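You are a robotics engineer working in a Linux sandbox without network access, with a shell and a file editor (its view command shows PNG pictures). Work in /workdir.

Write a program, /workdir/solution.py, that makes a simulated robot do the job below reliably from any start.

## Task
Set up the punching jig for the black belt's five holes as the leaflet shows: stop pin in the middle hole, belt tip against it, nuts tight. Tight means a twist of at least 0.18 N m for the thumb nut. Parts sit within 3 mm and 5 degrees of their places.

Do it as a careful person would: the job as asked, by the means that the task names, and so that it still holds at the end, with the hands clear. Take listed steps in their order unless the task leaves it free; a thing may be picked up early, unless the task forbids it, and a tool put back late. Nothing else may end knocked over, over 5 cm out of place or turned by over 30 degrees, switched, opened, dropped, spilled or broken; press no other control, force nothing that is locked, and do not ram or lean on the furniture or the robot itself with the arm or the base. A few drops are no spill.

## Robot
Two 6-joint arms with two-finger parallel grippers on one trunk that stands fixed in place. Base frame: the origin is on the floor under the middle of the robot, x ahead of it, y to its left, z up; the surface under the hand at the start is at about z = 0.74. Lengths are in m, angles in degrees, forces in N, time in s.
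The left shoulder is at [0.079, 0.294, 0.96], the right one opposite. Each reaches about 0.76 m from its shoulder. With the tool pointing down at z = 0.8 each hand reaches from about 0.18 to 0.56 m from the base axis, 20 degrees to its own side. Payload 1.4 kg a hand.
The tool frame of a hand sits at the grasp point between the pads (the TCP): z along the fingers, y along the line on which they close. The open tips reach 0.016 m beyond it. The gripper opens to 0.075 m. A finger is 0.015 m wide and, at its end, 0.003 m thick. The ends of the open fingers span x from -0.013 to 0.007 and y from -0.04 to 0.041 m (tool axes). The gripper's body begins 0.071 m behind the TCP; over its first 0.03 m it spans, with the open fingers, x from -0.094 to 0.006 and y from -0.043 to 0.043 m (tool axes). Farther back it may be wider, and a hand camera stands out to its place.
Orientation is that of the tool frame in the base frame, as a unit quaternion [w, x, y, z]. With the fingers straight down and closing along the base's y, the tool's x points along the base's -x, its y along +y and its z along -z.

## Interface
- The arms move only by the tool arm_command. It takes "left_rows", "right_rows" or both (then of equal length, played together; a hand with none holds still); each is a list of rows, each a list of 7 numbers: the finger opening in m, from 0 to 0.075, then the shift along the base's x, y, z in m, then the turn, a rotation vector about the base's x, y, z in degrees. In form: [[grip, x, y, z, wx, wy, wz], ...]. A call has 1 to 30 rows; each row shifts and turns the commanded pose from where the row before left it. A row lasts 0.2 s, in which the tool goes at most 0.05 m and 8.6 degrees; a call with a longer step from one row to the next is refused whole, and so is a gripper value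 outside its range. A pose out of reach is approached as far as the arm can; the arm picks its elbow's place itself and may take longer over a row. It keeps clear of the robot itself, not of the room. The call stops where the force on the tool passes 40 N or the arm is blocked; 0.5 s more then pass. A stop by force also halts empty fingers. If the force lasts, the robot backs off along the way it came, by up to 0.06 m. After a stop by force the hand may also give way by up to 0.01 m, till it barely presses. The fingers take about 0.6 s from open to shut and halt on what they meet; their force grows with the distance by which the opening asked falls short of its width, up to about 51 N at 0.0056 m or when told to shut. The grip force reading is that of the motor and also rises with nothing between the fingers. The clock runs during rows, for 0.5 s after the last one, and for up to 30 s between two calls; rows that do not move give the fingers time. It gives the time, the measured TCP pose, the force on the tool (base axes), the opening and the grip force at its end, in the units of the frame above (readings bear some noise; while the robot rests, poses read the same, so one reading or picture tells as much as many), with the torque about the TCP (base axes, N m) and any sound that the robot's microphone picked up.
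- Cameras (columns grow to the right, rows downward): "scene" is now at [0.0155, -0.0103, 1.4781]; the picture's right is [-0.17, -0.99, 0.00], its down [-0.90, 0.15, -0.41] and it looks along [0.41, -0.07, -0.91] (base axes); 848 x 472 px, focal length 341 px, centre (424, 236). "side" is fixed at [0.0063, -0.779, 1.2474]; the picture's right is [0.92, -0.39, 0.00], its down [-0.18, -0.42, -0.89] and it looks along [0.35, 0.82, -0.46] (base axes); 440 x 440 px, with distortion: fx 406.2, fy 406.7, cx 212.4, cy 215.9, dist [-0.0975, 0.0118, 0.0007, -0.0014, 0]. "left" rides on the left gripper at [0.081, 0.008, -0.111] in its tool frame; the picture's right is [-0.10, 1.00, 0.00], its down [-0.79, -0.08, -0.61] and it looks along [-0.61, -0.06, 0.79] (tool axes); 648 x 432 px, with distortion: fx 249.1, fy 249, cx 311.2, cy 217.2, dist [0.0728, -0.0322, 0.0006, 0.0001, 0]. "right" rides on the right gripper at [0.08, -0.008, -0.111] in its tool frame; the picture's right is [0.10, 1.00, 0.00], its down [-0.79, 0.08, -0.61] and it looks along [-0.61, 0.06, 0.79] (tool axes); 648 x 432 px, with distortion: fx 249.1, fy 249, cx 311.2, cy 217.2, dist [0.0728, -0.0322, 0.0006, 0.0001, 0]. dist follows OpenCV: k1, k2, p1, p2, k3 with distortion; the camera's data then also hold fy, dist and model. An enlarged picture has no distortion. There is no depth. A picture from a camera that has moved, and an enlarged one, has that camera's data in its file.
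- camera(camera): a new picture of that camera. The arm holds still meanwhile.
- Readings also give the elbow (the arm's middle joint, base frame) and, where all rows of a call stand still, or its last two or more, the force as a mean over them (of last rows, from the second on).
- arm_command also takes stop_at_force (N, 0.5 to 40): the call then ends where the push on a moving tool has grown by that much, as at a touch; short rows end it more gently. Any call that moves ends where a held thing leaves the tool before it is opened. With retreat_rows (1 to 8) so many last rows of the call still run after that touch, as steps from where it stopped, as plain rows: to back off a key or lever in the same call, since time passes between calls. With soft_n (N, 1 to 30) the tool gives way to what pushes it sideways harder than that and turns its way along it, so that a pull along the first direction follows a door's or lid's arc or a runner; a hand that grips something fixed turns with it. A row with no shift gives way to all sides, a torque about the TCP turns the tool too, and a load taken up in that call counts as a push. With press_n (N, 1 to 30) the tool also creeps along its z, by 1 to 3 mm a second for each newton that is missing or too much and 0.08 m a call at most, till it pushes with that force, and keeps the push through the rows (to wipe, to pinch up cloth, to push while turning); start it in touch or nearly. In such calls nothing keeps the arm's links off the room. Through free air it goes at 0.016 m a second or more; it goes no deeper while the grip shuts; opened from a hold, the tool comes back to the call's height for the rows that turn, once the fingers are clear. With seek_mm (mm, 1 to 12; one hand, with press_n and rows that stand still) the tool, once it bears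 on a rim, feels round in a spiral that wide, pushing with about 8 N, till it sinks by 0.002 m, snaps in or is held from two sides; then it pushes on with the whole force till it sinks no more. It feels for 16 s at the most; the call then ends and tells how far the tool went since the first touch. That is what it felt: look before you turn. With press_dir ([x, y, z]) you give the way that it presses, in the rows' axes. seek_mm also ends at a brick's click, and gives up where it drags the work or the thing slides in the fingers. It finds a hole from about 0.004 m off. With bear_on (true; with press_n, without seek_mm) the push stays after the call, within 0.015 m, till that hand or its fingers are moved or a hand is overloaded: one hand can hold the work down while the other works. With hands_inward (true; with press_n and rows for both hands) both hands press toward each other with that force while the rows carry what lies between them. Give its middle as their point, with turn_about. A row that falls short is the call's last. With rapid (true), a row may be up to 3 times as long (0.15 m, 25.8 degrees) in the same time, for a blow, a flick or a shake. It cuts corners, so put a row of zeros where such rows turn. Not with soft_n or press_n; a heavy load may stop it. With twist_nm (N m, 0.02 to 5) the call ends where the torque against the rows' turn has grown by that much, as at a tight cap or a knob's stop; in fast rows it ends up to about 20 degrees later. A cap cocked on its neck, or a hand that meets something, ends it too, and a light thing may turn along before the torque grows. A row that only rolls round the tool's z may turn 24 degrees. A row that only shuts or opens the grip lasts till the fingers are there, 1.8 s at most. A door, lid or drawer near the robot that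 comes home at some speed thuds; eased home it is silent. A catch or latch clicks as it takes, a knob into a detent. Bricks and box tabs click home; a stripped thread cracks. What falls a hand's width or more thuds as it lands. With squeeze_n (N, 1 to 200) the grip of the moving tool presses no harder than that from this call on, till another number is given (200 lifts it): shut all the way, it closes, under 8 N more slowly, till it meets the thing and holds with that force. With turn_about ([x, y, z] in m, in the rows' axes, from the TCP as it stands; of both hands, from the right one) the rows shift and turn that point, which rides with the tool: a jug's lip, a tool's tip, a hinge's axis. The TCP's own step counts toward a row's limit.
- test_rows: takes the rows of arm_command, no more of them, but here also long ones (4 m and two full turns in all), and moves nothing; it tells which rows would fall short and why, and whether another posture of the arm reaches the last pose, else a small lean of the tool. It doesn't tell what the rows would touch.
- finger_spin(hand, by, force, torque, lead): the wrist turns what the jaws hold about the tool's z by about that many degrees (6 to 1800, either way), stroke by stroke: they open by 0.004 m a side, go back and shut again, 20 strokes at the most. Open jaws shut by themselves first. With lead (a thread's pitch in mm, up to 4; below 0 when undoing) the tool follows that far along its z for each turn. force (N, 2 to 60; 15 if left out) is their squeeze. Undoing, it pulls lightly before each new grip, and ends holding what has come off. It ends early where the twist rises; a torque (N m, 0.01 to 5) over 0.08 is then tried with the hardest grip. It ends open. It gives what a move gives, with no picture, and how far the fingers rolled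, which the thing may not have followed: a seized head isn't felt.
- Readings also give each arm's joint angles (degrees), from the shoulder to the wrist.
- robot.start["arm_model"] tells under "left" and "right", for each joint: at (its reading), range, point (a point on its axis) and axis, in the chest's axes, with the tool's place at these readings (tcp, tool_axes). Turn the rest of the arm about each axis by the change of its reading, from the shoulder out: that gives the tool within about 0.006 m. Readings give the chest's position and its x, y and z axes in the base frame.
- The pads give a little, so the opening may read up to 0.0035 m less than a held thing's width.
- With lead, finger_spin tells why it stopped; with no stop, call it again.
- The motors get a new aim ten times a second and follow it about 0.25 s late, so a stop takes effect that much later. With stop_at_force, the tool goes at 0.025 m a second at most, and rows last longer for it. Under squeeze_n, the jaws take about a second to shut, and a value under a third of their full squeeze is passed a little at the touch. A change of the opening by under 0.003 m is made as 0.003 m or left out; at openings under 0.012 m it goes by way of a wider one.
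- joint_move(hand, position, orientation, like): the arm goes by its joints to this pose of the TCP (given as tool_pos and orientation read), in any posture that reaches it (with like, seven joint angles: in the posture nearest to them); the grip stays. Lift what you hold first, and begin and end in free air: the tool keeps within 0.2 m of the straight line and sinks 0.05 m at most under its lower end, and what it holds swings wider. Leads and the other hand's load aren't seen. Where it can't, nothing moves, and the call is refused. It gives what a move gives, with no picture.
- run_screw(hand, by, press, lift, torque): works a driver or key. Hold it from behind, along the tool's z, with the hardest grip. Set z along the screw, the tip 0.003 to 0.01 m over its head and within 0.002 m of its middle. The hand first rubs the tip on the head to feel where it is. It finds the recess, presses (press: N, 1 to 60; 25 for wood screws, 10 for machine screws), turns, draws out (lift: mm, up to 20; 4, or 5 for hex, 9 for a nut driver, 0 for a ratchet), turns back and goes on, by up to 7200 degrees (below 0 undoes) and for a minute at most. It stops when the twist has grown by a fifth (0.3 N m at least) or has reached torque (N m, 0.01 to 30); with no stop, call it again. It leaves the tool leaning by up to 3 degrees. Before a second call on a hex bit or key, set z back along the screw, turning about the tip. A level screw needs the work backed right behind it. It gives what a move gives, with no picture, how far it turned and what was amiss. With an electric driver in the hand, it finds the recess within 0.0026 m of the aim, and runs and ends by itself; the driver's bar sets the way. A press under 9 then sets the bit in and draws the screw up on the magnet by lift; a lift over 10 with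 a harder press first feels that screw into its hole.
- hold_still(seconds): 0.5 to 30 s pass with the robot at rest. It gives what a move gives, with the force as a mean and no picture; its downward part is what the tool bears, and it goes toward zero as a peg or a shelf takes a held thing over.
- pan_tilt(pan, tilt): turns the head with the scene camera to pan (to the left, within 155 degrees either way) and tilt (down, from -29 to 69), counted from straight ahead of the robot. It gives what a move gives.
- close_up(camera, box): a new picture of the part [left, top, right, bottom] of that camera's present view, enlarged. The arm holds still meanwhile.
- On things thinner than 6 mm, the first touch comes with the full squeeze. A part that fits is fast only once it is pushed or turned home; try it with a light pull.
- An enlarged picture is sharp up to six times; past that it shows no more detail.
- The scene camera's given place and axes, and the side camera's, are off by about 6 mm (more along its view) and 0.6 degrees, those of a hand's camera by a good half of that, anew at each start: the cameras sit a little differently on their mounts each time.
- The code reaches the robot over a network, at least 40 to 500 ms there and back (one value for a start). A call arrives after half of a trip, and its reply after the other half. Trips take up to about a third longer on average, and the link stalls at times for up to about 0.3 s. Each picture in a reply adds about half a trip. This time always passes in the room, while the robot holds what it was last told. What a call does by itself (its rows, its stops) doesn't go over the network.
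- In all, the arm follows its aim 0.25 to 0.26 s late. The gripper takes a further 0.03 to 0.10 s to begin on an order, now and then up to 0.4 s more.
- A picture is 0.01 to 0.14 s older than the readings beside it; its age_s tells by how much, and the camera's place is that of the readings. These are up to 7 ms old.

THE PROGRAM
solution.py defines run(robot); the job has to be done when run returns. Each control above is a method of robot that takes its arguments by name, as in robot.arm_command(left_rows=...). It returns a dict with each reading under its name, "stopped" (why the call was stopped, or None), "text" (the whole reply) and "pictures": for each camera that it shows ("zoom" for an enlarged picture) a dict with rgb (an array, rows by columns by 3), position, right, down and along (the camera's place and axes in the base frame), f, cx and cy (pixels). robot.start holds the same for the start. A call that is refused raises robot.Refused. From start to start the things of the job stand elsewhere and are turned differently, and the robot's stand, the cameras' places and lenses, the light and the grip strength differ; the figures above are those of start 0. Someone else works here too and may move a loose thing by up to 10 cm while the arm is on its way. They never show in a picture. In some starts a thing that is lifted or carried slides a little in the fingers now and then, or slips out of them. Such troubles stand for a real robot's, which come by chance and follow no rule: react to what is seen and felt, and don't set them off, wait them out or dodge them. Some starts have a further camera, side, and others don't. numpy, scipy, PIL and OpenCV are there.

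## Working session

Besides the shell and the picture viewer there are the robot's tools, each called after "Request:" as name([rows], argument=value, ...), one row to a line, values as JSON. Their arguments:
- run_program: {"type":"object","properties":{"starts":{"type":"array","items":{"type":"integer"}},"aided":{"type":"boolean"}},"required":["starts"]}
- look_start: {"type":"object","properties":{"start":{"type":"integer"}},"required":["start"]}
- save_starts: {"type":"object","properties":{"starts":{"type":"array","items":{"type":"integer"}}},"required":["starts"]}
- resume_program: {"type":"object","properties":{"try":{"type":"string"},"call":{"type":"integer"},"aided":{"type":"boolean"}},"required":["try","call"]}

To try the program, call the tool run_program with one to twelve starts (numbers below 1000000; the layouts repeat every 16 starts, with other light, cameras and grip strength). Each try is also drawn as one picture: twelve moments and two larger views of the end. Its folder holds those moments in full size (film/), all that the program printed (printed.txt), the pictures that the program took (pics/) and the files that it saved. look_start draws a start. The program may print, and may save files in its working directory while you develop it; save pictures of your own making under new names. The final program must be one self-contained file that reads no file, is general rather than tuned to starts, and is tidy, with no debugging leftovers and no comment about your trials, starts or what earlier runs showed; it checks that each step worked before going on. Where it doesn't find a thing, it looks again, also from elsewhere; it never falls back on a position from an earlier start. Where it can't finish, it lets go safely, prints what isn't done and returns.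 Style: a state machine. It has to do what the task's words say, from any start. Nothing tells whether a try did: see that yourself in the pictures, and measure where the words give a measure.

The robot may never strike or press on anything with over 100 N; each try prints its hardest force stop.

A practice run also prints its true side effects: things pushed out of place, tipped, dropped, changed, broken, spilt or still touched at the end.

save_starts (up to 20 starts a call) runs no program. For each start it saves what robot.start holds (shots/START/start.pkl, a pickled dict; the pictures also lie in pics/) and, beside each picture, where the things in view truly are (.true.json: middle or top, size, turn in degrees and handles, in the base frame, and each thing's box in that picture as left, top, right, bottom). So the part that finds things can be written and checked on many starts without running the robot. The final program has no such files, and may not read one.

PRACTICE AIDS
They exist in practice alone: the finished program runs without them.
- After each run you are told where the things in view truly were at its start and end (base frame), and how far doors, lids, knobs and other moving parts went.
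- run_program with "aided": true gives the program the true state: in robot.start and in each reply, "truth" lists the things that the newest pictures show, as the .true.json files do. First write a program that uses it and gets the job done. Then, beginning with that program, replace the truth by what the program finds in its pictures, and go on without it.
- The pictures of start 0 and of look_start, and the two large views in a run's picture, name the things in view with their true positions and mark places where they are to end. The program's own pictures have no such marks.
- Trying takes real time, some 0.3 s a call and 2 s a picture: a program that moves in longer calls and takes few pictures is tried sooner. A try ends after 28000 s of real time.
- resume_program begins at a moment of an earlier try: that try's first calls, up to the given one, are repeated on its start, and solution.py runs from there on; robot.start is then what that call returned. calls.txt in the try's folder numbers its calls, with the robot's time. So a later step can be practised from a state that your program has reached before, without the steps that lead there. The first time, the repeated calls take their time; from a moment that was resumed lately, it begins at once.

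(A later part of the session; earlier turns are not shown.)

```bash
cd /workdir && cat src/g_plan.py
```

```text
# ---------------------------------------------------------------- planning

# grip: the tool's pose in the thing's frame. source, target: the thing's pose, turned to suit that grip.
Transfer = namedtuple("Transfer", "arm grip source opening target final")
Hold = namedtuple("Hold", "arm grip cost")
Option = namedtuple("Option", "worth hold pose opening")
TILTS = (0, -10, 10, -20, 20, -30, 30, -35, 38, -43, 45, -52, 52, 60)
END_OVER_TILTS = (*range(70, 111, 10), *range(-110, -59, 10), *(180 + tilt for tilt in TILTS))
HOVER = 0.04  # from this height over its work the hand is wide open
LETTING_GO = 5 * MM
NUT_OPENING = 36 * MM
RING_STEP = 6
SHOVE = 0.04
SETTLES = 7  # degrees by which a round thing may lean when it is let go on the table


@functools.cache
def grips_for(kind, rough=False):
    """(cost, grip) of the ways to hold a thing. A tilt below zero lowers the fingers' heels.

    Rough grips only serve to shift a thing on the table: they may lean, or take a round thing end over.
    """
    flips = (0,) if len(kind.turns) > 1 else (0, 180)
    tilts, leans = TILTS, (0,)
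    if rough:
        tilts, leans = (TILTS + END_OVER_TILTS, leans) if kind.round else (tilts, (0, -7, 7, -13, 13))
    grips, skin = [], hand_skin(kind.width + 14 * MM)
    for (rank, pinch), flip, tilt, lean in itertools.product(enumerate(kind.pinches), flips, tilts, leans):
        pinch = pinch * (1, 1, -1 if abs(tilt) > 90 else 1)
        upright_grip = pose(pinch) @ turn("z", flip) @ DOWN @ turn("y", -tilt) @ pose(-PINCH)
        fouls = any(solid.touches(apply(upright_grip, skin), 2 * MM) for solid in kind.solids)
        misses = pinch[2] + kind.width / 2 * np.tan(abs(lean) * DEG) > kind.skin[:, 2].max() + MM
        if not fouls and not misses:
            cost = 0.12 * rank + 0.02 * abs((tilt + 45) % 90 - 45) + 0.08 * abs(lean)
            grips.append((cost, pose(pinch) @ turn("x", lean) @ pose(-pinch) @ upright_grip))
    return grips


def off_trunk(points, margin=0.014):
    """The shift ahead that takes the points clear of the trunk."""
    near = points[(np.abs(points[:, 1]) < TRUNK_SIDE + margin) & (points[:, 2] < TRUNK_TOP + margin)]
    return shift(np.max(TRUNK_EDGE + margin - near[:, 0], initial=0))


def hovering(T, height):
    """The tool's pose that high over T, with room for the fingers to open."""
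    T = raised(T, height)
    return off_trunk(apply(T, OPEN_HAND)) @ T


def from_above(T):
    return T[2, 2] < -0.4 and abs(T[2, 1]) < 0.27


def rate(arm, T, rise, relief, skins):
    """(worth, opening) of working with the tool at T and up to `rise` above it, or None if it can't be."""
    if not from_above(T):
        return None
    margin = arm.margin(T)
    if margin < 3 or (margin := min(margin, arm.margin(raised(T, rise)))) < 3:
        return None
    failures = sum(np.abs((T - other) * (1, 1, 1, 10)).max() < 0.13 for other in arm.failures)
    for rank, (opening, skin) in enumerate(skins if failures < 2 else ()):
        points = arm.skin_at(T, skin)
        tips = points[:, 2] < TABLE + 0.03  # these may reach under the trunk
        points[tips, 0] = np.maximum(points[tips, 0], TRUNK_EDGE + 8 * MM)
        if relief.room(points, Relief.TIGHT) > 1.2 * MM:
            if relief.room(arm.skin_at(hovering(T, HOVER), OPEN_HAND), Relief.ROOMY) < 3 * MM:
                return None
            roomy = relief.room(points, Relief.ROOMY) > 1.2 * MM
            return 0.05 * min(margin, 15) + 0.5 * roomy - 0.3 * rank - 2 * abs(T[2, 1]) - 1.5 * failures, opening
    return None


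def options_at(kind, T, rise, relief, extras, holds, then_turned=0):
    """For each hold, the best turn of the thing at T for it, or None. It may have to be turned on, clockwise."""
    skins = [(kind.width + extra, hand_skin(kind.width + extra)) for extra in extras]
    onward = range(then_turned * len(kind.turns) // 360 + 1)
    found = []
    for hold in holds:
        ratings = [rate(hold.arm, T @ turned @ hold.grip, rise, relief, skins) for turned in kind.turns]
        options = [Option(min(ratings[k - n][0] for n in onward), hold, T @ turned, ratings[k][1])
                   for k, turned in enumerate(kind.turns) if all(ratings[k - n] for n in onward)]
        found.append(max(options, key=lambda option: option.worth, default=None))
    return found


def best_pair(picks, places, final):
    """(worth, transfer) of the best hold that serves at both ends, or None."""
    pairs = [(a.worth + b.worth - a.hold.cost, Transfer(a.hold.arm, a.hold.grip, a.pose, a.opening, b.pose, final))
             for a, b in zip(picks, places) if a and b]
    return max(pairs, key=lambda pair: pair[0], default=None)


def free_spots(kind, rest, relief):
    """Poses in which the thing can be laid down between the arms."""
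    for x, y, yaw in itertools.product(np.arange(0.26, 0.52, 0.05), np.arange(-0.3, 0.31, 0.05),
                                       range(0, 360 if on_its_side(rest) else 360 // len(kind.turns), 30)):
        T = shift(x, y, TABLE) @ turn("z", yaw) @ rest
        points = apply(T, kind.skin[::3])
        if all(relief.room(points + (a, b, 0), Relief.ROOMY) > -MM for a in (-0.01, 0.01) for b in (-0.01, 0.01)):
            yield T


def plan_transfer(arms, thing, goal, relief):
    """The best way to take the thing to its goal, or else to a spot from which it can be taken there."""
    kind = thing.kind

    def holds(rough):
        return [Hold(arm, grip, cost) for arm in arms for cost, grip in grips_for(kind, rough)]

    def picks(T, among):
        return options_at(kind, T, HOVER, relief, (14 * MM, 7 * MM), among)

    def places(T, among, entry=0.0, then_turned=0):
        return options_at(kind, T, entry + 0.015, relief, (LETTING_GO,), among, then_turned)

    def shortlist(options, rest):
        def works_at_rest(option):
            tools = (rest @ turned @ option.hold.grip for turned in kind.turns)
            return any(from_above(T) and apply(T, hand_skin(kind.width))[:, 2].min() > 1.2 * MM for T in tools)

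        ranked = sorted((option for option in options if option), key=lambda option: option.hold.cost - option.worth)
        return list(itertools.islice(filter(works_at_rest, ranked), 6))

    def relays(ends, rest, lean):
        tipped = rest @ turn("y", lean)
        tipped = raised(tipped, (apply(rest, kind.skin)[:, 2].min() - apply(tipped, kind.skin)[:, 2].min()))
        starts, ends = shortlist(at_source, tipped), shortlist(ends, rest)
        for spot in free_spots(kind, rest, relief) if starts and ends else ():
            down = best_pair(starts, places(spot @ inv(rest) @ tipped, [option.hold for option in starts]), False)
            up = down and best_pair(picks(spot, [option.hold for option in ends]), ends, True)
            if up:
                yield down[0] + up[0] - gap(spot, thing.pose)[0], down[1]

    at_goal = places(goal, holds(False), kind.entry, FIRST_TURN * (kind is NUT))
    best = best_pair(picks(thing.pose, holds(False)), at_goal, True)
    if best is None and any(at_goal):
        at_source = picks(thing.pose, holds(True))
        anywhere = [Option(0, hold, goal, 0) for hold in holds(True)]
        leans = (0, -SETTLES, SETTLES) if kind.round else (0,)
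        for ends, lean, rest in itertools.product((at_goal, anywhere), leans, kind.rests):
            best = best or max(relays(ends, rest, lean), key=lambda pair: pair[0], default=None)


def ways_into_the_open(points, relief):
    """The level directions in which a thing with those points can slide, the one to the most room first."""
    x = np.arange(Relief.SHAPE[0])[:, None] * MM + Relief.CORNER[0]
    free = ((relief.height < TABLE + 5 * MM) & (x > 0.24) & (x < 0.6)).astype(np.uint8)
    room = np.minimum(cv2.distanceTransform(free, cv2.DIST_L2, 3) - cv2.distanceTransform(1 - free, cv2.DIST_L2, 3), 50)
    core = (points + points.mean(0)) / 2 + 2 * MM * UP
    ways = [way for way in (turn("z", yaw)[:3, 0] for yaw in range(0, 360, 15))
            if all(relief.room(core + along * way, Relief.TIGHT) > 0 for along in np.linspace(0.008, SHOVE + 0.01, 7))]
    return sorted(ways, key=lambda way: -room[tuple(relief.cells(points + SHOVE * way))].mean())


def plan_shove(arms, thing, relief, crowded):
    """The arm, and the poses between which its shut fingers push the thing free, or tip the guide upright.

    The relief leaves the thing out; `crowded` has it in.
    """
    points = apply(thing.pose, thing.kind.skin)
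    bottom, top = points[:, 2].min(), points[:, 2].max()
    if thing.kind is GUIDE and on_its_side(thing.pose):
        ways, levels = [-unit(thing.pose[:3, 2] * (1, 1, 0))], [top - 0.02]
        points = points[points[:, 2] > levels[0]]
    else:
        ways, levels = ways_into_the_open(points, relief), np.arange(bottom + 2 * MM, (bottom + top) / 2, 3.5 * MM)[:3]

    def clear(arm, T, among, side=Relief.TIGHT):
        return arm.margin(T) > 3 and among.room(arm.skin_at(T, SHUT_HAND), side) > 1.2 * MM

    def touches(way):
        """(cost, pose) of the ways to put the fingertips to the thing's rear."""
        rear = points[points @ way < (points @ way).min() + 2 * MM].mean(0)
        for level, aside, yaw, tilt, lean in itertools.product(levels, (0, -4, 4), range(0, 360, 30), *[(0, -25, 25)] * 2):
            T = pose(rear + aside * MM * np.cross(UP, way)) @ turn("z", yaw) @ DOWN @ turn("y", tilt) @ turn("x", lean)
            T = T @ shift(z=-16 * MM)
            cost = 0.01 * (abs(tilt) + abs(lean)) + 0.2 * abs(aside) + 50 * level
            yield cost, raised(T, level - apply(T, FINGER_SKIN)[:, 2].min())

    def options(way):
        for (cost, T), arm in itertools.product(touches(way), arms):
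            if all(clear(arm, pose(along * way) @ T, relief) for along in (0, SHOVE / 2, SHOVE)):
                starts = (pose(-back * MM * way) @ T for back in (9, 12, 15, 18))
                start = next((A for A in starts if clear(arm, pose(3 * MM * way) @ A, crowded)), None)
                if start is not None and clear(arm, start, crowded) \
                        and clear(arm, raised(start, HOVER), crowded, Relief.ROOMY) \
                        and all(gap(start, other)[0] > 0.01 for other in thing.shoves):
                    worth = clear(arm, start, relief, Relief.ROOMY) + 0.05 * min(arm.margin(start), 15)
                    yield worth - cost - 50 * gap(start, T)[0], (arm, start, pose(SHOVE * way) @ T)

    for way in ways:
        best = max(options(way), key=lambda option: option[0], default=None)
        if best:
            return best[1]
    raise Trouble(f"no way was found to get at the {thing.kind.name}")


def plan_strokes(arms, nut, relief):
    """The arm and its tool poses, clockwise round the nut, for the longest stroke that is handy."""
    skins = [(NUT_OPENING, hand_skin(NUT_OPENING))]
    best, best_worth = None, -np.inf
    for arm, (cost, grip) in itertools.product(arms, grips_for(NUT)):
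        ring = [pose(nut[:3, 3]) @ turn("z", -yaw) @ grip for yaw in range(0, 360, RING_STEP)]
        ratings = [rate(arm, T, 0.03, relief, skins) for T in ring]
        for usable, run in itertools.groupby(zip(ring * 2, ratings * 2), lambda pair: pair[1] is not None):
            run = list(run)
            for first in range(max(len(run) - 25, 1) if usable and len(run) > 5 else 0):
                poses, rated = zip(*run[first:first + 26])
                worth = np.mean([rating[0] for rating in rated]) + 0.08 * len(poses) - cost
                if worth > best_worth:
                    best, best_worth = (arm, list(poses)), worth
    if best is None:
        raise Trouble("no hand can turn the nut")
    return best


def route(arm, goal, skin, relief):
    """Legs (up, across, down) from the tool's pose to the goal, on which the skin keeps clear."""
    start = arm.tool

    def above(T, level):
        T = raised(T, max(level - T[2, 3], 0))
        return arm.within_reach(shift(max(0.24 - T[0, 3], 0) * (abs(T[1, 3]) < 0.5)) @ T, 4)

    def drawn_in(T):
        out = T[:3, 3] - arm_base(arm.side)
        return arm.within_reach(shift(*out[:2] * min(0.33 / norm(out[:2]) - 1, 0)) @ T, 4)

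    best, best_room = None, -np.inf
    for rise, inward in itertools.product(np.arange(0, 0.14, 0.015), (False, True)):
        level = max(start[2, 3], goal[2, 3]) + rise
        stops = [above(start, level), above(goal, level)]
        stops[1:1] = [drawn_in(T) for T in stops] if inward else []
        across = [arm.within_reach(T) for A, B in zip(stops, stops[1:]) for T in swing(arm.side, A, B)]
        dense = [blend(A, B, share) for A, B in zip([stops[0]] + across, across) for share in (0, 0.33, 0.67, 1)]
        room = min(relief.room(arm.skin_at(T, skin), Relief.ROOMY) for T in dense)
        if room > best_room:
            best, best_room = (stops[0], across), room
        if room > 0.014:
            break
    if best_room < 0.002:
        raise Trouble(f"the {arm.side} arm has no clear way")
    return best


def travel(arm, goal, skin, relief):
    top, across = route(arm, goal, skin, relief)
    if gap(arm.tool, top)[0] > 2 * MM:
        arm.glide(top, 0.02)
    arm.move(across)
    arm.settle(arm.within_reach(goal), 2 * MM, 0.02)
```

```bash
cd /workdir && cat src/f_bench.py
```

```text
# ---------------------------------------------------------------- the bench

class Thing:
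    """A part of the job. seat: its place in the jig's frame. pose: where it was last seen, if anywhere."""

    def __init__(self, kind, x, y, z):
        self.kind, self.seat = kind, shift(x * MM, y * MM, z * MM)
        self.pose = self.last_pose = None
        self.placed = False
        self.shoves = []  # the tool's poses from which it has been pushed
        self.twist = 0.0
        self.tries = 0

    @property
    def done(self):
        return self.placed and (self.kind is not NUT or self.twist >= TIGHT_ENOUGH)

    @property
    def body(self):
        return self.kind.solids, self.pose

    def lose(self):
        if self.pose is not None:
            self.placed, self.pose, self.last_pose = False, None, self.pose


def things_in_order():
    guide_top = BLOCK_TOP + 28
    belt_top = BED_TOP + 3.4
    return [Thing(PAD, 0, 0, PLATE_TOP + 5),
            Thing(PIN, STOP_X, 0, BED_TOP + 5),
            Thing(BELT, STOP_X + 8 + 126, 0, BED_TOP + 30),
            Thing(GUIDE, 0, 0, guide_top - 14),
            *(Thing(NUT, x, y, guide_top + 7) for x, y in STUDS),
            *(Thing(PUNCH, HOLE_PITCH * k, 0, belt_top + 36) for k in range(-2, 3)),
            Thing(BAR, 0, 0, belt_top + 72 + 2)]


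class Relief:
    """The height of all that stands on the table, on a grid of 1 mm."""

    CORNER, SHAPE = np.array([-0.1, -0.9]), (1000, 1800)
    TIGHT, ROOMY = 1, 6

    def __init__(self, clutter, bodies):
        self.height = cv2.resize(clutter, self.SHAPE[::-1], interpolation=cv2.INTER_NEAREST)
        for solids, T in bodies:
            for solid in solids:
                if not solid.flat:
                    self.add(solid.moved(T))
        self.widened = {side: cv2.dilate(self.height, cv2.getStructuringElement(cv2.MORPH_ELLIPSE, (2 * side + 1,) * 2))
                        for side in (self.TIGHT, self.ROOMY)}

    def cells(self, points):
        return np.clip(((points[:, :2] - self.CORNER) / MM + 0.5).astype(int), 0, np.array(self.SHAPE) - 1).T

    def add(self, solid):
        i, j = self.cells(solid.corners)
        area = np.s_[i.min():i.max() + 1, j.min():j.max() + 1]
        x, y = np.mgrid[area] * MM + self.CORNER[:, None, None]
        top, bottom = np.full(x.shape, 9.0), np.zeros(x.shape)
        for a, b, c, d in solid.planes:
            z = -(a * x + b * y + d) / (c if abs(c) > 1e-6 else 1e-6)
            top, bottom = (top, np.maximum(bottom, z)) if c < -1e-6 else (np.minimum(top, z), bottom)
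        self.height[area] = np.maximum(self.height[area], np.where(top >= bottom, top, 0))

    def room(self, points, side):
        """How far the points could sink before one came within `side` mm of something."""
        return (points[:, 2] - self.widened[side][tuple(self.cells(points))]).min()


def clutter_in(view, known):
    """Heights, on a grid of 4 mm, of whatever the view shows beside the table and the known bodies."""
    tone = cv2.GaussianBlur(view.tone, (0, 0), 0.7) - table_tone(view)
    other = ((np.abs(tone[..., 1]) > 0.1) | (np.abs(tone[..., 2]) > 0.16)).astype(np.uint8)
    for solids, T in known:
        other &= 1 - cv2.dilate(silhouette(view, solids, T, np.zeros(2), view.size), np.ones((7, 7), np.uint8))
    other = cv2.morphologyEx(other, cv2.MORPH_OPEN, np.ones((3, 3), np.uint8))
    other = cv2.morphologyEx(other, cv2.MORPH_CLOSE, np.ones((7, 7), np.uint8))
    x, y = (np.indices(np.array(Relief.SHAPE) // 4) + 0.5) * 4 * MM + Relief.CORNER[:, None, None]
    height = np.zeros(x.shape, np.float32)
    alive = np.flatnonzero((x > 0.21) & ((np.abs(y) < 0.55) | (x > 0.36)))
    for z in np.arange(0.005, 0.3, 0.01):
        uv = np.clip(view.project(np.c_[x.flat[alive], y.flat[alive], np.full(len(alive), TABLE + z)]), 0, view.size - 1)
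        alive = alive[other[uv[:, 1].round().astype(int), uv[:, 0].round().astype(int)] > 0]
        height.flat[alive] = z
    height = np.where(height > 0.08, height, 0.02 * (height > 0))
    for board in boards_in((height > 0.08) & (x < 0.8)):
        height = np.where(board, np.minimum(0.02 + 4 * MM * EASEL_SLOPE * np.cumsum(board, axis=0), 0.3), height)
    return (TABLE + height).astype(np.float32)


def boards_in(tall):
    """Masks of the tall patches that are so wide as to be leaflets, which lean back on their easels."""
    count, labels, patches, _ = cv2.connectedComponentsWithStats(cv2.dilate(tall.astype(np.uint8), np.ones((1, 13))))
    for k in range(1, count):
        if patches[k, cv2.CC_STAT_WIDTH] * 4 * MM > 0.35:
            hull = cv2.convexHull(cv2.findNonZero((tall & (labels == k)).astype(np.uint8)))
            yield cv2.fillConvexPoly(np.zeros(tall.shape, np.uint8), hull, 1)


def at_rest(kind, T, within=4):
    """The pose made level if it is nearly one in which the thing rests; a round thing gets a level y."""
    for rest in kind.rests:
        across = np.cross(T[:3, 2], UP)
        if kind.round and norm(across) > 0.2:
            T = pose(T[:3, 3], np.c_[np.cross(-unit(across), T[:3, 2]), -unit(across), T[:3, 2]])
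        level = pose(T[:3, 3]) @ turn("z", heading(T @ inv(rest))) @ pose(rot=rest[:3, :3])
        if gap(level, T)[1] < within:
            over = T[2, 3] - TABLE - rest[2, 3]
            return raised(level, -over) if over < 2.5 * MM else level
    return T


class Bench:
    """Where everything is, as the scene camera shows it."""

    def __init__(self, link):
        self.link = link
        self.things = things_in_order()
        self.jig = None
        self.furniture = {}
        self.whole, self.tiles, self.clutter = None, [], None
        self.earlier = []  # the tiles from when nothing was missing
        self.belt_seen = None  # the belt's pose in the pictures from when it had just been placed
        self.mistakes = []  # (kind, pose) of what turned out to be something else

    def goal(self, thing):
        """Where the thing belongs; the punches and the bar go by where the guide has come to sit."""
        guide = next(other for other in self.things if other.kind is GUIDE)
        if thing.kind in (PUNCH, BAR) and guide.placed:
            return guide.pose @ inv(guide.seat) @ thing.seat
        return self.jig @ thing.seat

    def assembly(self, but=None):
        """The jig with what has been put on it, in the jig's frame."""
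        return JIG.solids + [solid.moved(inv(self.jig) @ thing.pose) for thing in self.things
                             if thing.placed and thing is not but for solid in thing.kind.solids]

    def loose_bodies(self, but=None):
        return [(kind.solids, T) for kind, T in self.furniture.items()] + [(TRUNK, np.eye(4))] + [
            thing.body for thing in self.things if thing.pose is not None and not thing.placed and thing is not but]

    def bodies(self, but=None):
        return self.loose_bodies(but) + ([] if self.jig is None else [(self.assembly(but), self.jig)])

    def relief(self, but=None):
        return Relief(self.clutter, self.bodies(but))

    def look(self, points, most=5.0):
        return View(self.link.close_up("scene", self.whole, points, most), self.whole.camera)

    def take_pictures(self):
        self.whole = View(self.link.call("camera", camera="scene")["pictures"]["scene"], self.whole and self.whole.camera)
        self.tiles = [self.look([(x, y + side, TABLE) for x in (0.13, 0.72) for side in (-0.2, 0.2)])
                      for y in (0.27, -0.3)]

    def trust(self, kind, T):
        """Less than 1 for an unlikely pose, or one like a pose that has led nowhere."""
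        refuted = sum(other is kind and gap(T, wrong)[0] < 0.015 and T[:3, 2] @ wrong[:3, 2] > 0.7
                      for other, wrong in self.mistakes)
        return 0.8 ** (refuted + (T[2, 2] < (0.5 if kind in (NUT, GUIDE) else -0.5)))

    def best_fit(self, kind, guesses, look, mm=(3, 3, 1.5), degrees=(0.5, 0.5, 4), hand=()):
        """The pose of the guess that fits best in an enlarged picture, or None."""
        known = self.bodies() + list(hand)
        best, best_worth, view = None, FOUND, None
        guesses = [(self.trust(kind, T) * (1 + score) / 2, T) for score, T in guesses]
        for promise, T in sorted(guesses, key=lambda guess: -guess[0])[:12]:
            if promise < (best_worth if best is None else (1 + best_worth) / 2):
                break
            corners = apply(T, kind.skin)
            if view is None or not view.inside(view.project(corners), 12).all():
                view = look(np.vstack([corners + 0.012, corners - 0.012]))
            found = fit([view], kind.solids, T, world_spread(T, mm, degrees), known)
            if promise * found.quality > best_worth:
                best, best_worth = found.pose, promise * found.quality
        return best

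    def find(self, kind, views, look, hand=(), **doubts):
        """The pose of a thing of that kind that isn't known yet, by its colour, or None."""
        guesses = [guess for view in views for guess in search_colour(view, kind, self.bodies() + list(hand))]
        return self.best_fit(kind, guesses, look, hand=hand, **doubts)

    def find_anew(self, kind):
        """The pose of a thing of that kind where the pictures have changed, or None."""
        guesses = [guess for tile, earlier in zip(self.tiles, self.earlier)
                   for guess in search(tile, change(tile, earlier), kind, kind.solids, self.bodies())]
        return self.best_fit(kind, guesses, self.look, (3, 3, 3), (4, 4, 5))

    def find_jig(self):
        """The jig lies flat on the table, which also tells how the camera is off."""
        self.whole, self.jig, self.furniture, self.earlier = None, None, {}, []
        self.take_pictures()
        seen = self.find(JIG, self.tiles, self.look, mm=(3, 3, 8))
        if seen is None:
            raise Trouble("the jig is not to be seen")
        self.jig = shift(*seen[:2, 3], TABLE) @ turn("z", heading(seen))
        for view in [self.whole] + self.tiles:
            view.camera = self.jig @ inv(seen) @ view.camera

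    def find_furniture(self):
        for kind in (RACK, HOLDER):
            seen = self.find(kind, self.tiles, self.look)
            if seen is not None:
                self.furniture[kind] = at_rest(kind, seen)
        if RACK not in self.furniture:
            raise Trouble("the rack is not to be seen")
        holes = [self.furniture[RACK] @ shift(RACK_PITCH * k * MM, 0, 42 * MM) for k in range(-2, 3)]
        holes.sort(key=lambda T: gap(T, self.jig)[0])
        for thing, T in zip((thing for thing in self.things if thing.kind is PUNCH), holes):
            thing.pose = T

    def move_by(self, T):
        """Shift all that is known of the bench."""
        self.jig, self.whole.camera = T @ self.jig, T @ self.whole.camera
        self.furniture = {kind: T @ place for kind, place in self.furniture.items()}
        for thing in self.things:
            thing.pose = None if thing.pose is None else T @ thing.pose

    def still_there(self, thing):
        """Whether the pictures show the thing where it was, or can't show that place."""
        tile = min(self.tiles, key=lambda tile: norm(tile.project(thing.pose[:3, 3]) - tile.centre))
        found = fit([tile], thing.kind.solids, thing.pose, world_spread(thing.pose, (2, 2, 1), (0.3, 0.3, 1)),
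                    self.bodies(thing))
        return found.quality > SEEN or found.count < 25

    def watch_belt(self):
        """Nothing holds the belt at the stop, so a knock may undo that step."""
        belt = next(thing for thing in self.things if thing.kind is BELT)
        if belt.placed:
            seen = fit(self.tiles, BELT.solids, belt.pose, spread(np.array([3, 0.7, 0.3]), 0.2), self.bodies(belt))
            if self.belt_seen is None:
                self.belt_seen = seen.pose
            elif gap(seen.pose, self.belt_seen)[0] > 1.2 * MM or seen.quality < CONFIRMED:
                self.belt_seen = None
                belt.lose()

    def survey(self):
        """Bring the places of the loose things up to date."""
        self.take_pictures()
        self.watch_belt()
        loose = [thing for thing in self.things if not thing.placed]
        for thing in loose:
            if thing.pose is not None and thing.kind is not PUNCH and not self.still_there(thing):
                thing.pose = None
        for thing in loose:
            if thing.pose is None:
                seen = None
                if thing.last_pose is not None:
                    seen = self.best_fit(thing.kind, [(0.7, thing.last_pose), (0.7, self.goal(thing))], self.look)
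                    seen = self.find_anew(thing.kind) if seen is None else seen
                seen = self.find(thing.kind, self.tiles, self.look) if seen is None else seen
                thing.pose = None if seen is None else at_rest(thing.kind, seen)
        if all(thing.last_pose is None for thing in loose):
            self.earlier = self.tiles
        self.clutter = clutter_in(self.whole, self.bodies())
```

```bash
cd /workdir && cat src/e_arm.py; cat src/b_parts.py
```

```text
# ---------------------------------------------------------------- the robot

class Trouble(Exception):
    """A step did not go as planned."""


class Link:
    """Passes calls on to the robot and keeps its newest readings."""

    def __init__(self, robot):
        self.robot, self.readings = robot, robot.start

    def call(self, control, **arguments):
        try:
            reply = getattr(self.robot, control)(**arguments)
        except self.robot.Refused as refusal:
            raise Trouble(f"{control} was refused: {refusal}")
        if "left_tool_pos" in reply:
            self.readings = reply
        return reply

    def close_up(self, camera, whole, points, most=6.0):
        """An enlarged picture that holds the points; whole is the camera's full view."""
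        uv = np.clip(whole.project(points), 0, whole.size)
        low, high = uv.min(0) - 6, uv.max(0) + 6
        size = whole.size * np.clip(((high - low) / whole.size).max(), 1 / most, 0.98)
        corner = np.clip((low + high - size) / 2, 0, whole.size - size)
        area = [int(v) for v in (*corner, *(corner + size))]
        return self.call("close_up", camera=camera, box=area)["pictures"]["zoom"]


# What makes the true hand and its camera differ from the readings: the joints' zeros, their sag for
# each metre of lever, the camera's seat, the arm's stand, and play that changes as the arm moves.
ZEROS, SAG, SEAT, STAND, PLAY = (slice(6 * k, 6 * k + 6) for k in range(5))
STEP_UNITS = np.repeat([MM, DEG], 3)
ERROR_MEAN = np.r_[np.zeros(6), 0, 0.8, 1.5, 4, 10, 0, np.zeros(18)]
ERROR_SPREAD = np.r_[1, 1, 1, 2.5, 2.5, 3, 0, 1, 2, 3, 4, 0, 3, 3, 5.5, 0.2, 0.2, 0.2,
                     10, 10, 2.5, 0.05, 0.05, 0.5, 0.7, 0.7, 0.6, 0.13, 0.13, 0.15]
BENCH_MIDDLE = shift(0.45, 0, TABLE)
ROW_LENGTH, ROW_TURN, ROWS_PER_CALL = 0.03, 7.0, 30


def camera_seat(side):
    s = 1 if side == "left" else -1
    axes = np.array([[-0.1 * s, 1, 0], [-0.79, -0.078 * s, -0.612], [-0.61, -0.061 * s, 0.79]]).T
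    return pose((0.0805, 0.008 * s, -0.111), Rotation.from_matrix(axes).as_matrix()) @ turn("y", -0.13)


def row_between(A, B):
    return np.r_[B[:3, 3] - A[:3, 3], rotation_vector(B[:3, :3] @ A[:3, :3].T) / DEG]


class Arm:
    """One arm, moved in true poses; a Kalman filter learns its errors from what its camera sees."""

    def __init__(self, link, side):
        self.link, self.side = link, side
        self.error, self.cov = ERROR_MEAN.copy(), np.diag(ERROR_SPREAD ** 2)
        self.whole = View(link.robot.start["pictures"][side])
        self.nominal_seat = camera_seat(side)
        self.grip = FULL_OPENING
        self.failures = []  # tool poses at which a step went wrong

    def read(self, name):
        return np.asarray(self.link.readings[f"{self.side}_{name}"], float)

    @property
    def reading(self):
        return pose(self.read("tool_pos"), Rotation.from_quat(np.roll(self.read("orientation"), -1)).as_matrix())

    @property
    def opening(self):
        return float(self.read("grip_width"))

    @property
    def tool(self):
        return self.tool_by(self.error)

    @property
    def body(self):
        return hand_solids(self.opening), self.tool

    @property
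    def camera(self):
        return self.tool @ self.seat_by(self.error)

    def seat_by(self, error):
        return self.nominal_seat @ nudge(error[SEAT] * STEP_UNITS)

    def stand_by(self, error):
        return BENCH_MIDDLE @ nudge(error[STAND] * STEP_UNITS) @ inv(BENCH_MIDDLE)

    def pose_at(self, q, error):
        q = q + error[ZEROS] + error[SAG] * levers(self.side, q)
        return self.stand_by(error) @ arm_frames(self.side, q)[-1] @ nudge(error[PLAY] * STEP_UNITS)

    def tool_by(self, error):
        return self.pose_at(joints_for(self.side, self.reading), error)

    def joints_at(self, T):
        """The joint readings at which the tool truly has that pose."""
        error = self.error
        q = joints_for(self.side, inv(self.stand_by(error)) @ T @ inv(nudge(error[PLAY] * STEP_UNITS)))
        return q - error[ZEROS] - error[SAG] * levers(self.side, q - error[ZEROS])

    def reading_at(self, T):
        q = np.clip(self.joints_at(T), JOINT_LOW, JOINT_HIGH)
        return arm_frames(self.side, q)[-1] @ inv(self.pose_at(q, self.error)) @ T

    def margin(self, T):
        return joint_margin(joints_for(self.side, inv(self.stand_by(self.error)) @ T) - self.error[ZEROS])

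    def skin_at(self, T, skin):
        """The points of the hand's skin and of the wrist with the tool at that pose."""
        return np.vstack([apply(T, skin), apply(arm_frames(self.side, joints_for(self.side, T))[3], WRIST_SKIN)])

    def within_reach(self, T, margin=2):
        """The pose, or the one near it that the joints allow."""
        if self.margin(T) > margin:
            return T
        q = np.clip(self.joints_at(T), JOINT_LOW + margin + (0, 0, 8, 0, 0, 0), JOINT_HIGH - margin)
        return self.pose_at(q, self.error)

    def allows(self, T):
        """Whether the robot, which keeps at a distance from itself, would let the tool come down to that pose."""
        T = shift(-3 * MM) @ T
        path = sweep(self.side, self.tool, self.within_reach(shift(0.05, 0, 0.18) @ T), 5) + [raised(T, 0.03), T]
        readings = [self.reading] + [self.reading_at(T) for T in path]
        rows = [[0.04, *row_between(A, B).tolist()] for A, B in zip(readings, readings[1:])]
        short = re.search(r"fall short: row ([\d, ]+)", self.link.call("test_rows", **{f"{self.side}_rows": rows})["text"])
        return not short or max(map(int, re.findall(r"\d+", short[1]))) < len(rows) - 1

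    # -- seeing

    def look(self, points, most=6.0):
        self.whole.camera = self.camera
        return View(self.link.close_up(self.side, self.whole, points, most), self.whole.camera)

    def learn(self, views, solids, placed, others=()):
        """Fit something whose pose is known; placed(error) is that pose in the camera's frame."""
        known = placed(self.error)
        H = np.stack([step_of(inv(known) @ placed(self.error + 0.01 * e)) for e in np.eye(len(self.error))], 1) / 0.01
        expected = H @ self.cov @ H.T + spread(0.12, 0.03)
        T = self.camera @ known
        found = fit(views, solids, T, expected, others)
        if found.quality > SEEN:
            gain = self.cov @ H.T @ inv(expected)
            self.error = self.error + gain @ step_of(inv(T) @ found.pose)
            self.cov = self.cov - gain @ (expected - found.cov) @ gain.T
            for view in views:
                view.camera = self.camera
        return found.quality > SEEN

    def learn_from(self, views, solids, T, others=()):
        return self.learn(views, solids, lambda error: inv(self.tool_by(error) @ self.seat_by(error)) @ T, others)

    def learn_seat(self):
        """The fingers in the picture tell how the camera sits; the first look at them is a coarse one."""
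        most = 1.5 if self.cov[SEAT, SEAT].trace() > 10 else 6
        view = self.look(apply(self.tool, [(0, s * 0.05, z) for s in SIGNS for z in (0.03, -0.025)]), most)
        fingers = finger_solids(self.opening, "finger", FINGER_BLADE)
        return self.learn([view], fingers, lambda error: inv(self.seat_by(error)))

    def loosen(self, share):
        """Forget that share of what is known of the play."""
        keep = np.ones(len(self.error))
        keep[PLAY] = np.sqrt(1 - share)
        self.error = self.error * keep
        self.cov = self.cov * np.outer(keep, keep) + np.diag((1 - keep ** 2) * ERROR_SPREAD ** 2)

    # -- moving

    def send(self, rows, **options):
        """Run rows of (shift, turn); the reason is returned if the robot stops them."""
        before = self.reading
        rows = [[float(v) for v in (self.grip, *row)] for row in rows]
        stopped = None
        while rows and not stopped:
            stopped = self.link.call("arm_command", **{f"{self.side}_rows": rows[:ROWS_PER_CALL]}, **options)["stopped"]
            rows = rows[ROWS_PER_CALL:]
        distance, angle = gap(before, self.reading)
        self.loosen(1 - np.exp(-0.04 - distance / 0.08 - angle / 25))
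        return stopped

    def drive(self, path, length=ROW_LENGTH, **options):
        """Shift the arm's aim as from the path's first pose through the others."""
        rows, readings = [], [self.reading_at(T) for T in path]
        for A, B in zip(readings, readings[1:]):
            distance, angle = gap(A, B)
            count = int(max(distance / length, angle / ROW_TURN)) + 1
            rows += [row_between(A, B) / count] * count
        return self.send(rows + [np.zeros(6)], **options)

    def move(self, path, length=ROW_LENGTH):
        """Go through free air along the poses."""
        stopped = self.drive([self.tool] + path, length)
        if stopped:
            raise Trouble(f"the {self.side} arm was stopped: {stopped}")

    def glide(self, T, length=ROW_LENGTH):
        A = self.tool
        distance, angle = gap(A, T)
        count = int(max(distance / length, angle / ROW_TURN) * 1.05) + 1
        self.move([blend(A, T, (k + 1) / count) for k in range(count)], length)

    def settle(self, T, within=0.7 * MM, length=ROW_LENGTH):
        """Go straight to the pose and correct by the readings till the tool rests there."""
        for _ in range(4):
            distance, angle = norm((T - self.tool)[:3, 3] * (1, 1, 0.5)), gap(self.tool, T)[1]
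            if distance < within and angle < within / MM * 0.7:
                break
            self.glide(T if distance > 2 * MM or angle > 2 else blend(self.tool, T, 0.7), length)

    def step(self, T):
        """Shift the aim as far as the pose is from the tool; how far the tool fell short of that is returned."""
        self.move([T])
        return (T - self.tool)[:3, 3]

    def lower(self, T, rim=0.0, floor=0.0):
        """Go down toward the pose in short steps till the tool bears on something or is at `floor` over it.

        The tool is steered till it is at `rim` over the pose. Its height over the pose is returned.
        """
        forces, lags = [self.read("ft_force")[2]], [0.0]
        while (height := self.tool[2, 3] - T[2, 3]) > floor + 0.6 * MM:
            clear = min(abs(height - rim + MM) - 2 * MM, height - 2 * MM if floor < 0 else height - floor)
            aim = blend(self.tool, raised(T, height), 0.4 * (height > rim))
            lags.append(lags[-1] - self.step(raised(aim, -np.clip(clear, 1.5 * MM, 5 * MM)))[2])
            forces.append(self.read("ft_force")[2])
            lag, push = lags[-1] - max(min(lags[-8:]), 0), forces[-1] - np.median(forces[:-1])
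            if lag > 6.5 * MM or (lag > 2.2 * MM and push > 4):
                height = self.tool[2, 3] - T[2, 3]
                self.step(raised(self.tool, lag - MM))
                break
        return height

    def feel(self, way, most, firm):
        """Whether, within `most` along the way, the tool is held so that it lags `firm` behind its aim."""
        start, lag = self.tool, 0.0
        while lag < firm and (self.tool - start)[:3, 3] @ way < most:
            lag += self.step(pose(1.5 * MM * way) @ self.tool) @ way
        self.step(pose((1.5 * MM - lag) * way) @ self.tool)
        return lag >= firm

    def seek(self):
        """Feel round for the hole, pressing lightly."""
        self.send([np.zeros(6)] * 2, press_n=6, seek_mm=3, press_dir=[0, 0, -1])

    def set_grip(self, opening, **options):
        self.grip = float(np.clip(opening, 0, FULL_OPENING))
        return self.send([np.zeros(6)] * 2, **options)

    def parking_pose(self):
        s = 1 if self.side == "left" else -1
        return shift(0.14, 0.55 * s, 0.98) @ turn("z", 60 * s) @ DOWN


def swing(side, A, B):
    """The sweep from A to B in steps of one row."""
    for count in itertools.count(1):
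        path = sweep(side, A, B, count)
        steps = np.array([gap(a, b) for a, b in zip([A] + path, path)])
        if np.all(steps < (0.95 * ROW_LENGTH, 0.95 * ROW_TURN)):
            return path


# ---------------------------------------------------------------- the jig and its parts (sizes in mm)
# The jig's x runs along the channel from the stop to the belt's coil; its origin lies on the table
# under the pad's middle. Each part's frame is its middle, with the jig's axes when it is in place.

PLATE_TOP, BED_TOP, BLOCK_TOP, STUD_TOP = 10.0, 20.1, 24.1, 61.4
STUDS = ((-60.0, 31.0), (60.0, -31.0))
STOP_X = -114.0
HOLE_PITCH, RACK_PITCH = 22.0, 36.0
THREAD_LENGTH, THREAD_PITCH = 7.5, 1.25
FIRST_TURN = 30  # degrees by which a nut is started on its thread before it is let go
TIGHT_ENOUGH, TIGHT = 0.24, 0.33  # N m on a nut: the least that is accepted, and what is aimed for
IDLE_TWIST = 0.05  # what the wrist's friction adds to the reading
EASEL_SLOPE = 2.4  # a leaflet rises no more steeply than this
SIGNS = (-1, 1)


def jig_solids():
    solids = [box(-144.7, 159.6, -49.8, 49.8, 2, PLATE_TOP, "green"),
              box(-145.1, -66.3, -13.2, 13.2, PLATE_TOP, BED_TOP, "steel"),
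              box(66.3, 84.9, -13.2, 13.2, PLATE_TOP, BED_TOP, "steel"),
              box(84.9, 154.8, -22, 22, PLATE_TOP, BED_TOP, "steel")]
    for a, b in itertools.product(SIGNS, SIGNS):
        solids.append(box(30.1 * a, 84.9 * a, 14 * b, 45.8 * b, PLATE_TOP, BLOCK_TOP, "green"))
        solids.append(mark(7 + 139 * a, 37 * b, PLATE_TOP + 0.7, 7.8, "steel"))
    for x, y in STUDS:
        solids += lathe(x, y, [(BLOCK_TOP, 7.7), (STUD_TOP - 2.8, 7.7), (STUD_TOP, 6)], "steel")
    for k in (-1, 0, 1):
        solids += bore(STOP_X + 16 * k, 0, BED_TOP, 9.8, 8.2)
    return solids


def guide_solids():
    solids = [box(-75, 75, -12, 12, -14, 14, "steel")]
    for x, y in STUDS:
        s = np.sign(x)
        solids += [box(46 * s, 75 * s, -12 * s, -44 * s, -14, 14, "steel"), *bore(x, y, 14, 11, 9)]
    for k in range(-2, 3):
        solids += bore(HOLE_PITCH * k, 0, 14, 12.6, 10.8)
    return solids


def belt_solids():
    half = [(-126, 2.3), (-117.6, 8.2), (-104.6, 12.5), (97.5, 12.5)]
    coil = shift(97.5 * MM, 0, 0.3 * MM) @ turn("x", 90)
    return [prism(half + [(x, -y) for x, y in half[::-1]], -30, -26.6, "black"),
            Round(0, 0, -12.5, 12.5, 58.7, 58.7, "black", coil)]


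def nut_solids():
    solids = lathe(0, 0, [(-7, 17.5), (-2.6, 17.5), (-2.6, 25.7), (6.2, 25.8), (7, 24.95)], "brass")
    return solids + [mark(0, 0, 7, 10.35, "brass bore", face) for face in (np.eye(4), turn("x", 180))]


def pin_solids():
    return (lathe(0, 0, [(-14, 6), (-13, 7.6), (-5, 7.6)], "steel")
            + lathe(0, 0, [(-5, 16), (11, 16), (14, 13)], "red") + [mark(0, 0, 14, 13, "red top")])


def punch_solids():
    return (lathe(0, 0, [(-36, 5), (-28, 10.1), (34.7, 10.1)], "rod") + lathe(0, 0, [(34.7, 10.1), (36, 7.65)], "steel")
            + [mark(0, 0, 36, 3.85, "hole")])


class Kind:
    """What is known of a sort of thing before it is seen.

    rests: how it may lie on the table, the steadiest first. turns: the turns about its z that leave it the same.
    width: its size between the fingers, which close along its y. pinches: (x, z) of the places
    to take it by, the best first. entry: how far it goes down from the first touch to its seat.
    """

    def __init__(self, name, solids, colour, rests, turns=(0,), width=0, pinches=(), entry=0, squeeze=200):
        self.name, self.solids, self.colour, self.rests = name, solids, colour, rests
        self.turns = [turn("z", angle) for angle in turns]
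        self.round = len(self.turns) > 2
        self.width, self.entry, self.squeeze = width * MM, entry * MM, squeeze
        self.pinches = [np.array([x, 0, z]) * MM for x, z in pinches]
        self.skin = np.vstack([solid.skin(4 * MM) for solid in solids if not solid.flat])


def upright(height):
    return shift(z=height * MM)


def lying(height):
    return upright(height) @ turn("y", 90)


HALF_TURNS, ALL_TURNS = (0, 180), range(0, 360, 15)
END_OVER = turn("y", 180)
JIG = Kind("jig", jig_solids(), "green", [upright(0)])
RACK = Kind("rack", [box(-98, 98, -19, 19, 0, 35.5, "walnut")], "walnut", [upright(0)], HALF_TURNS)
HOLDER = Kind("holder", [box(-26, 26, -19, 19, 0, 15.8, "walnut")], "walnut", [upright(0)], HALF_TURNS)
PAD = Kind("pad", [box(-65, 65, -12.5, 12.5, -4.6, 4.6, "blue")], "blue", [upright(5)], HALF_TURNS,
           25, [(x, z) for xs in ((0, -8, 8), (-40, 40)) for z in (2.5, 4, 5.5) for x in xs], 10)
PIN = Kind("stop pin", pin_solids(), "red", [lying(8), upright(14), upright(14) @ END_OVER], ALL_TURNS,
           16, [(0, 3), (0, 6), (-2.5, 4), (2.5, 4), (-2.5, 8), (2.5, 8)], 9)
BELT = Kind("belt", belt_solids(), "black", [upright(30)], (0,), 25, [(97.5, 10), (97.5, 18)], 4, 35)
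GUIDE = Kind("guide", guide_solids(), "steel", [upright(14), upright(30.8) @ turn("x", 90) @ turn("z", 14.8)],
             HALF_TURNS, 24, [(0, -3), (0, 3)], 37.5)
NUT = Kind("thumb nut", nut_solids(), "brass", [upright(7), lying(13), upright(7) @ END_OVER], ALL_TURNS,
           26, [(0, 1.5), (0, 3), (0, 4.5), (0, 6), (4.5, 4.5)], 9.5)
PUNCH = Kind("punch", punch_solids(), "rod", [lying(5)], ALL_TURNS, 10,
             [(0, 20), (0, 24), (0, 28)] + [(x, 24) for x in (-2.5, 2.5, -5, 5)], 29)
BAR = Kind("striking bar", [box(-56, 56, -11, 11, -9, 9, "black")], "black", [upright(9)], HALF_TURNS,
           22, [(0, 0), (0, 3), (0, 5)], 8)


# ---------------------------------------------------------------- the hand (sizes in mm, tool frame)

FULL_OPENING = 0.075
FINGER_FRONT = 6.1
# z, x of the back edge, thickness
FINGER_BLADE = ((16, -6.4, 2.74), (-11.35, -26.8, 7.68), (-45, -40.4, 21.8))
FINGER_BULK = ((16, -7, 3), (-11.35, -28, 8), (-27, -45, 14), (-39, -61, 20), (-46, -77, 23), (-50, -99, 26),
               (-64, -99, 26))
PINCH = np.array([-1.0, 0.0, 11.0]) * MM  # the middle of the pads' ends


def finger_solids(opening, material="hand", sections=FINGER_BULK):
    solids, inner = [], opening / MM / 2 + 0.13
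    for s in SIGNS:
        rings = [[(FINGER_FRONT, s * inner, z), (FINGER_FRONT, s * (inner + thick), z),
                  (back, s * (inner + thick), z), (back, s * inner, z)] for z, back, thick in sections]
        for a, b in zip(rings, rings[1:]):
            tip = [(a[0], a[1]), (a[0], a[3])] if a is rings[0] else []
            solids.append(Solid(a + b, material, [(a[1], b[1]), (a[3], b[3])] + tip))
    return solids


def hand_solids(opening):
    return finger_solids(opening) + [box(-97, 6, -45, 45, -90, -58, "hand")]


def hand_skins():
    """Points on the right finger, shut, and on the rest of the hand with some room round it."""
    finger = np.vstack([solid.skin((2.5 if k == 0 else 7) * MM) for k, solid in enumerate(finger_solids(0)[6:])])
    body = [box(-101, 9, -47, 47, -92, -58, "hand"), box(-15, 75, -16, 16, -135, -108, "hand"),
            box(60, 108, -28, 28, -142, -98, "hand"), box(-90, 2, -46, 46, -260, -92, "hand")]
    return finger, np.vstack([solid.skin(spacing * MM) for solid, spacing in zip(body, (8, 12, 10, 22))])


FINGER_SKIN, BODY_SKIN = hand_skins()


def hand_skin(opening):
    finger = FINGER_SKIN + (0, opening / 2, 0)
    return np.vstack([finger, finger * (1, -1, 1), BODY_SKIN])


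OPEN_HAND, SHUT_HAND = hand_skin(FULL_OPENING), hand_skin(0)
# the motor that stands out from the wrist, in the frame of the wrist's first joint
WRIST_SKIN = Round(74, 0, 30, 95, 68, 68, "hand", turn("y", 90)).skin(8 * MM)

# the slab that the arms stand on, in the base frame
TRUNK = [box(-100, 166, -440, 440, 820, 880, "hand")]
TRUNK_EDGE, TRUNK_SIDE, TRUNK_TOP = TRUNK[0].corners.max(0)
```

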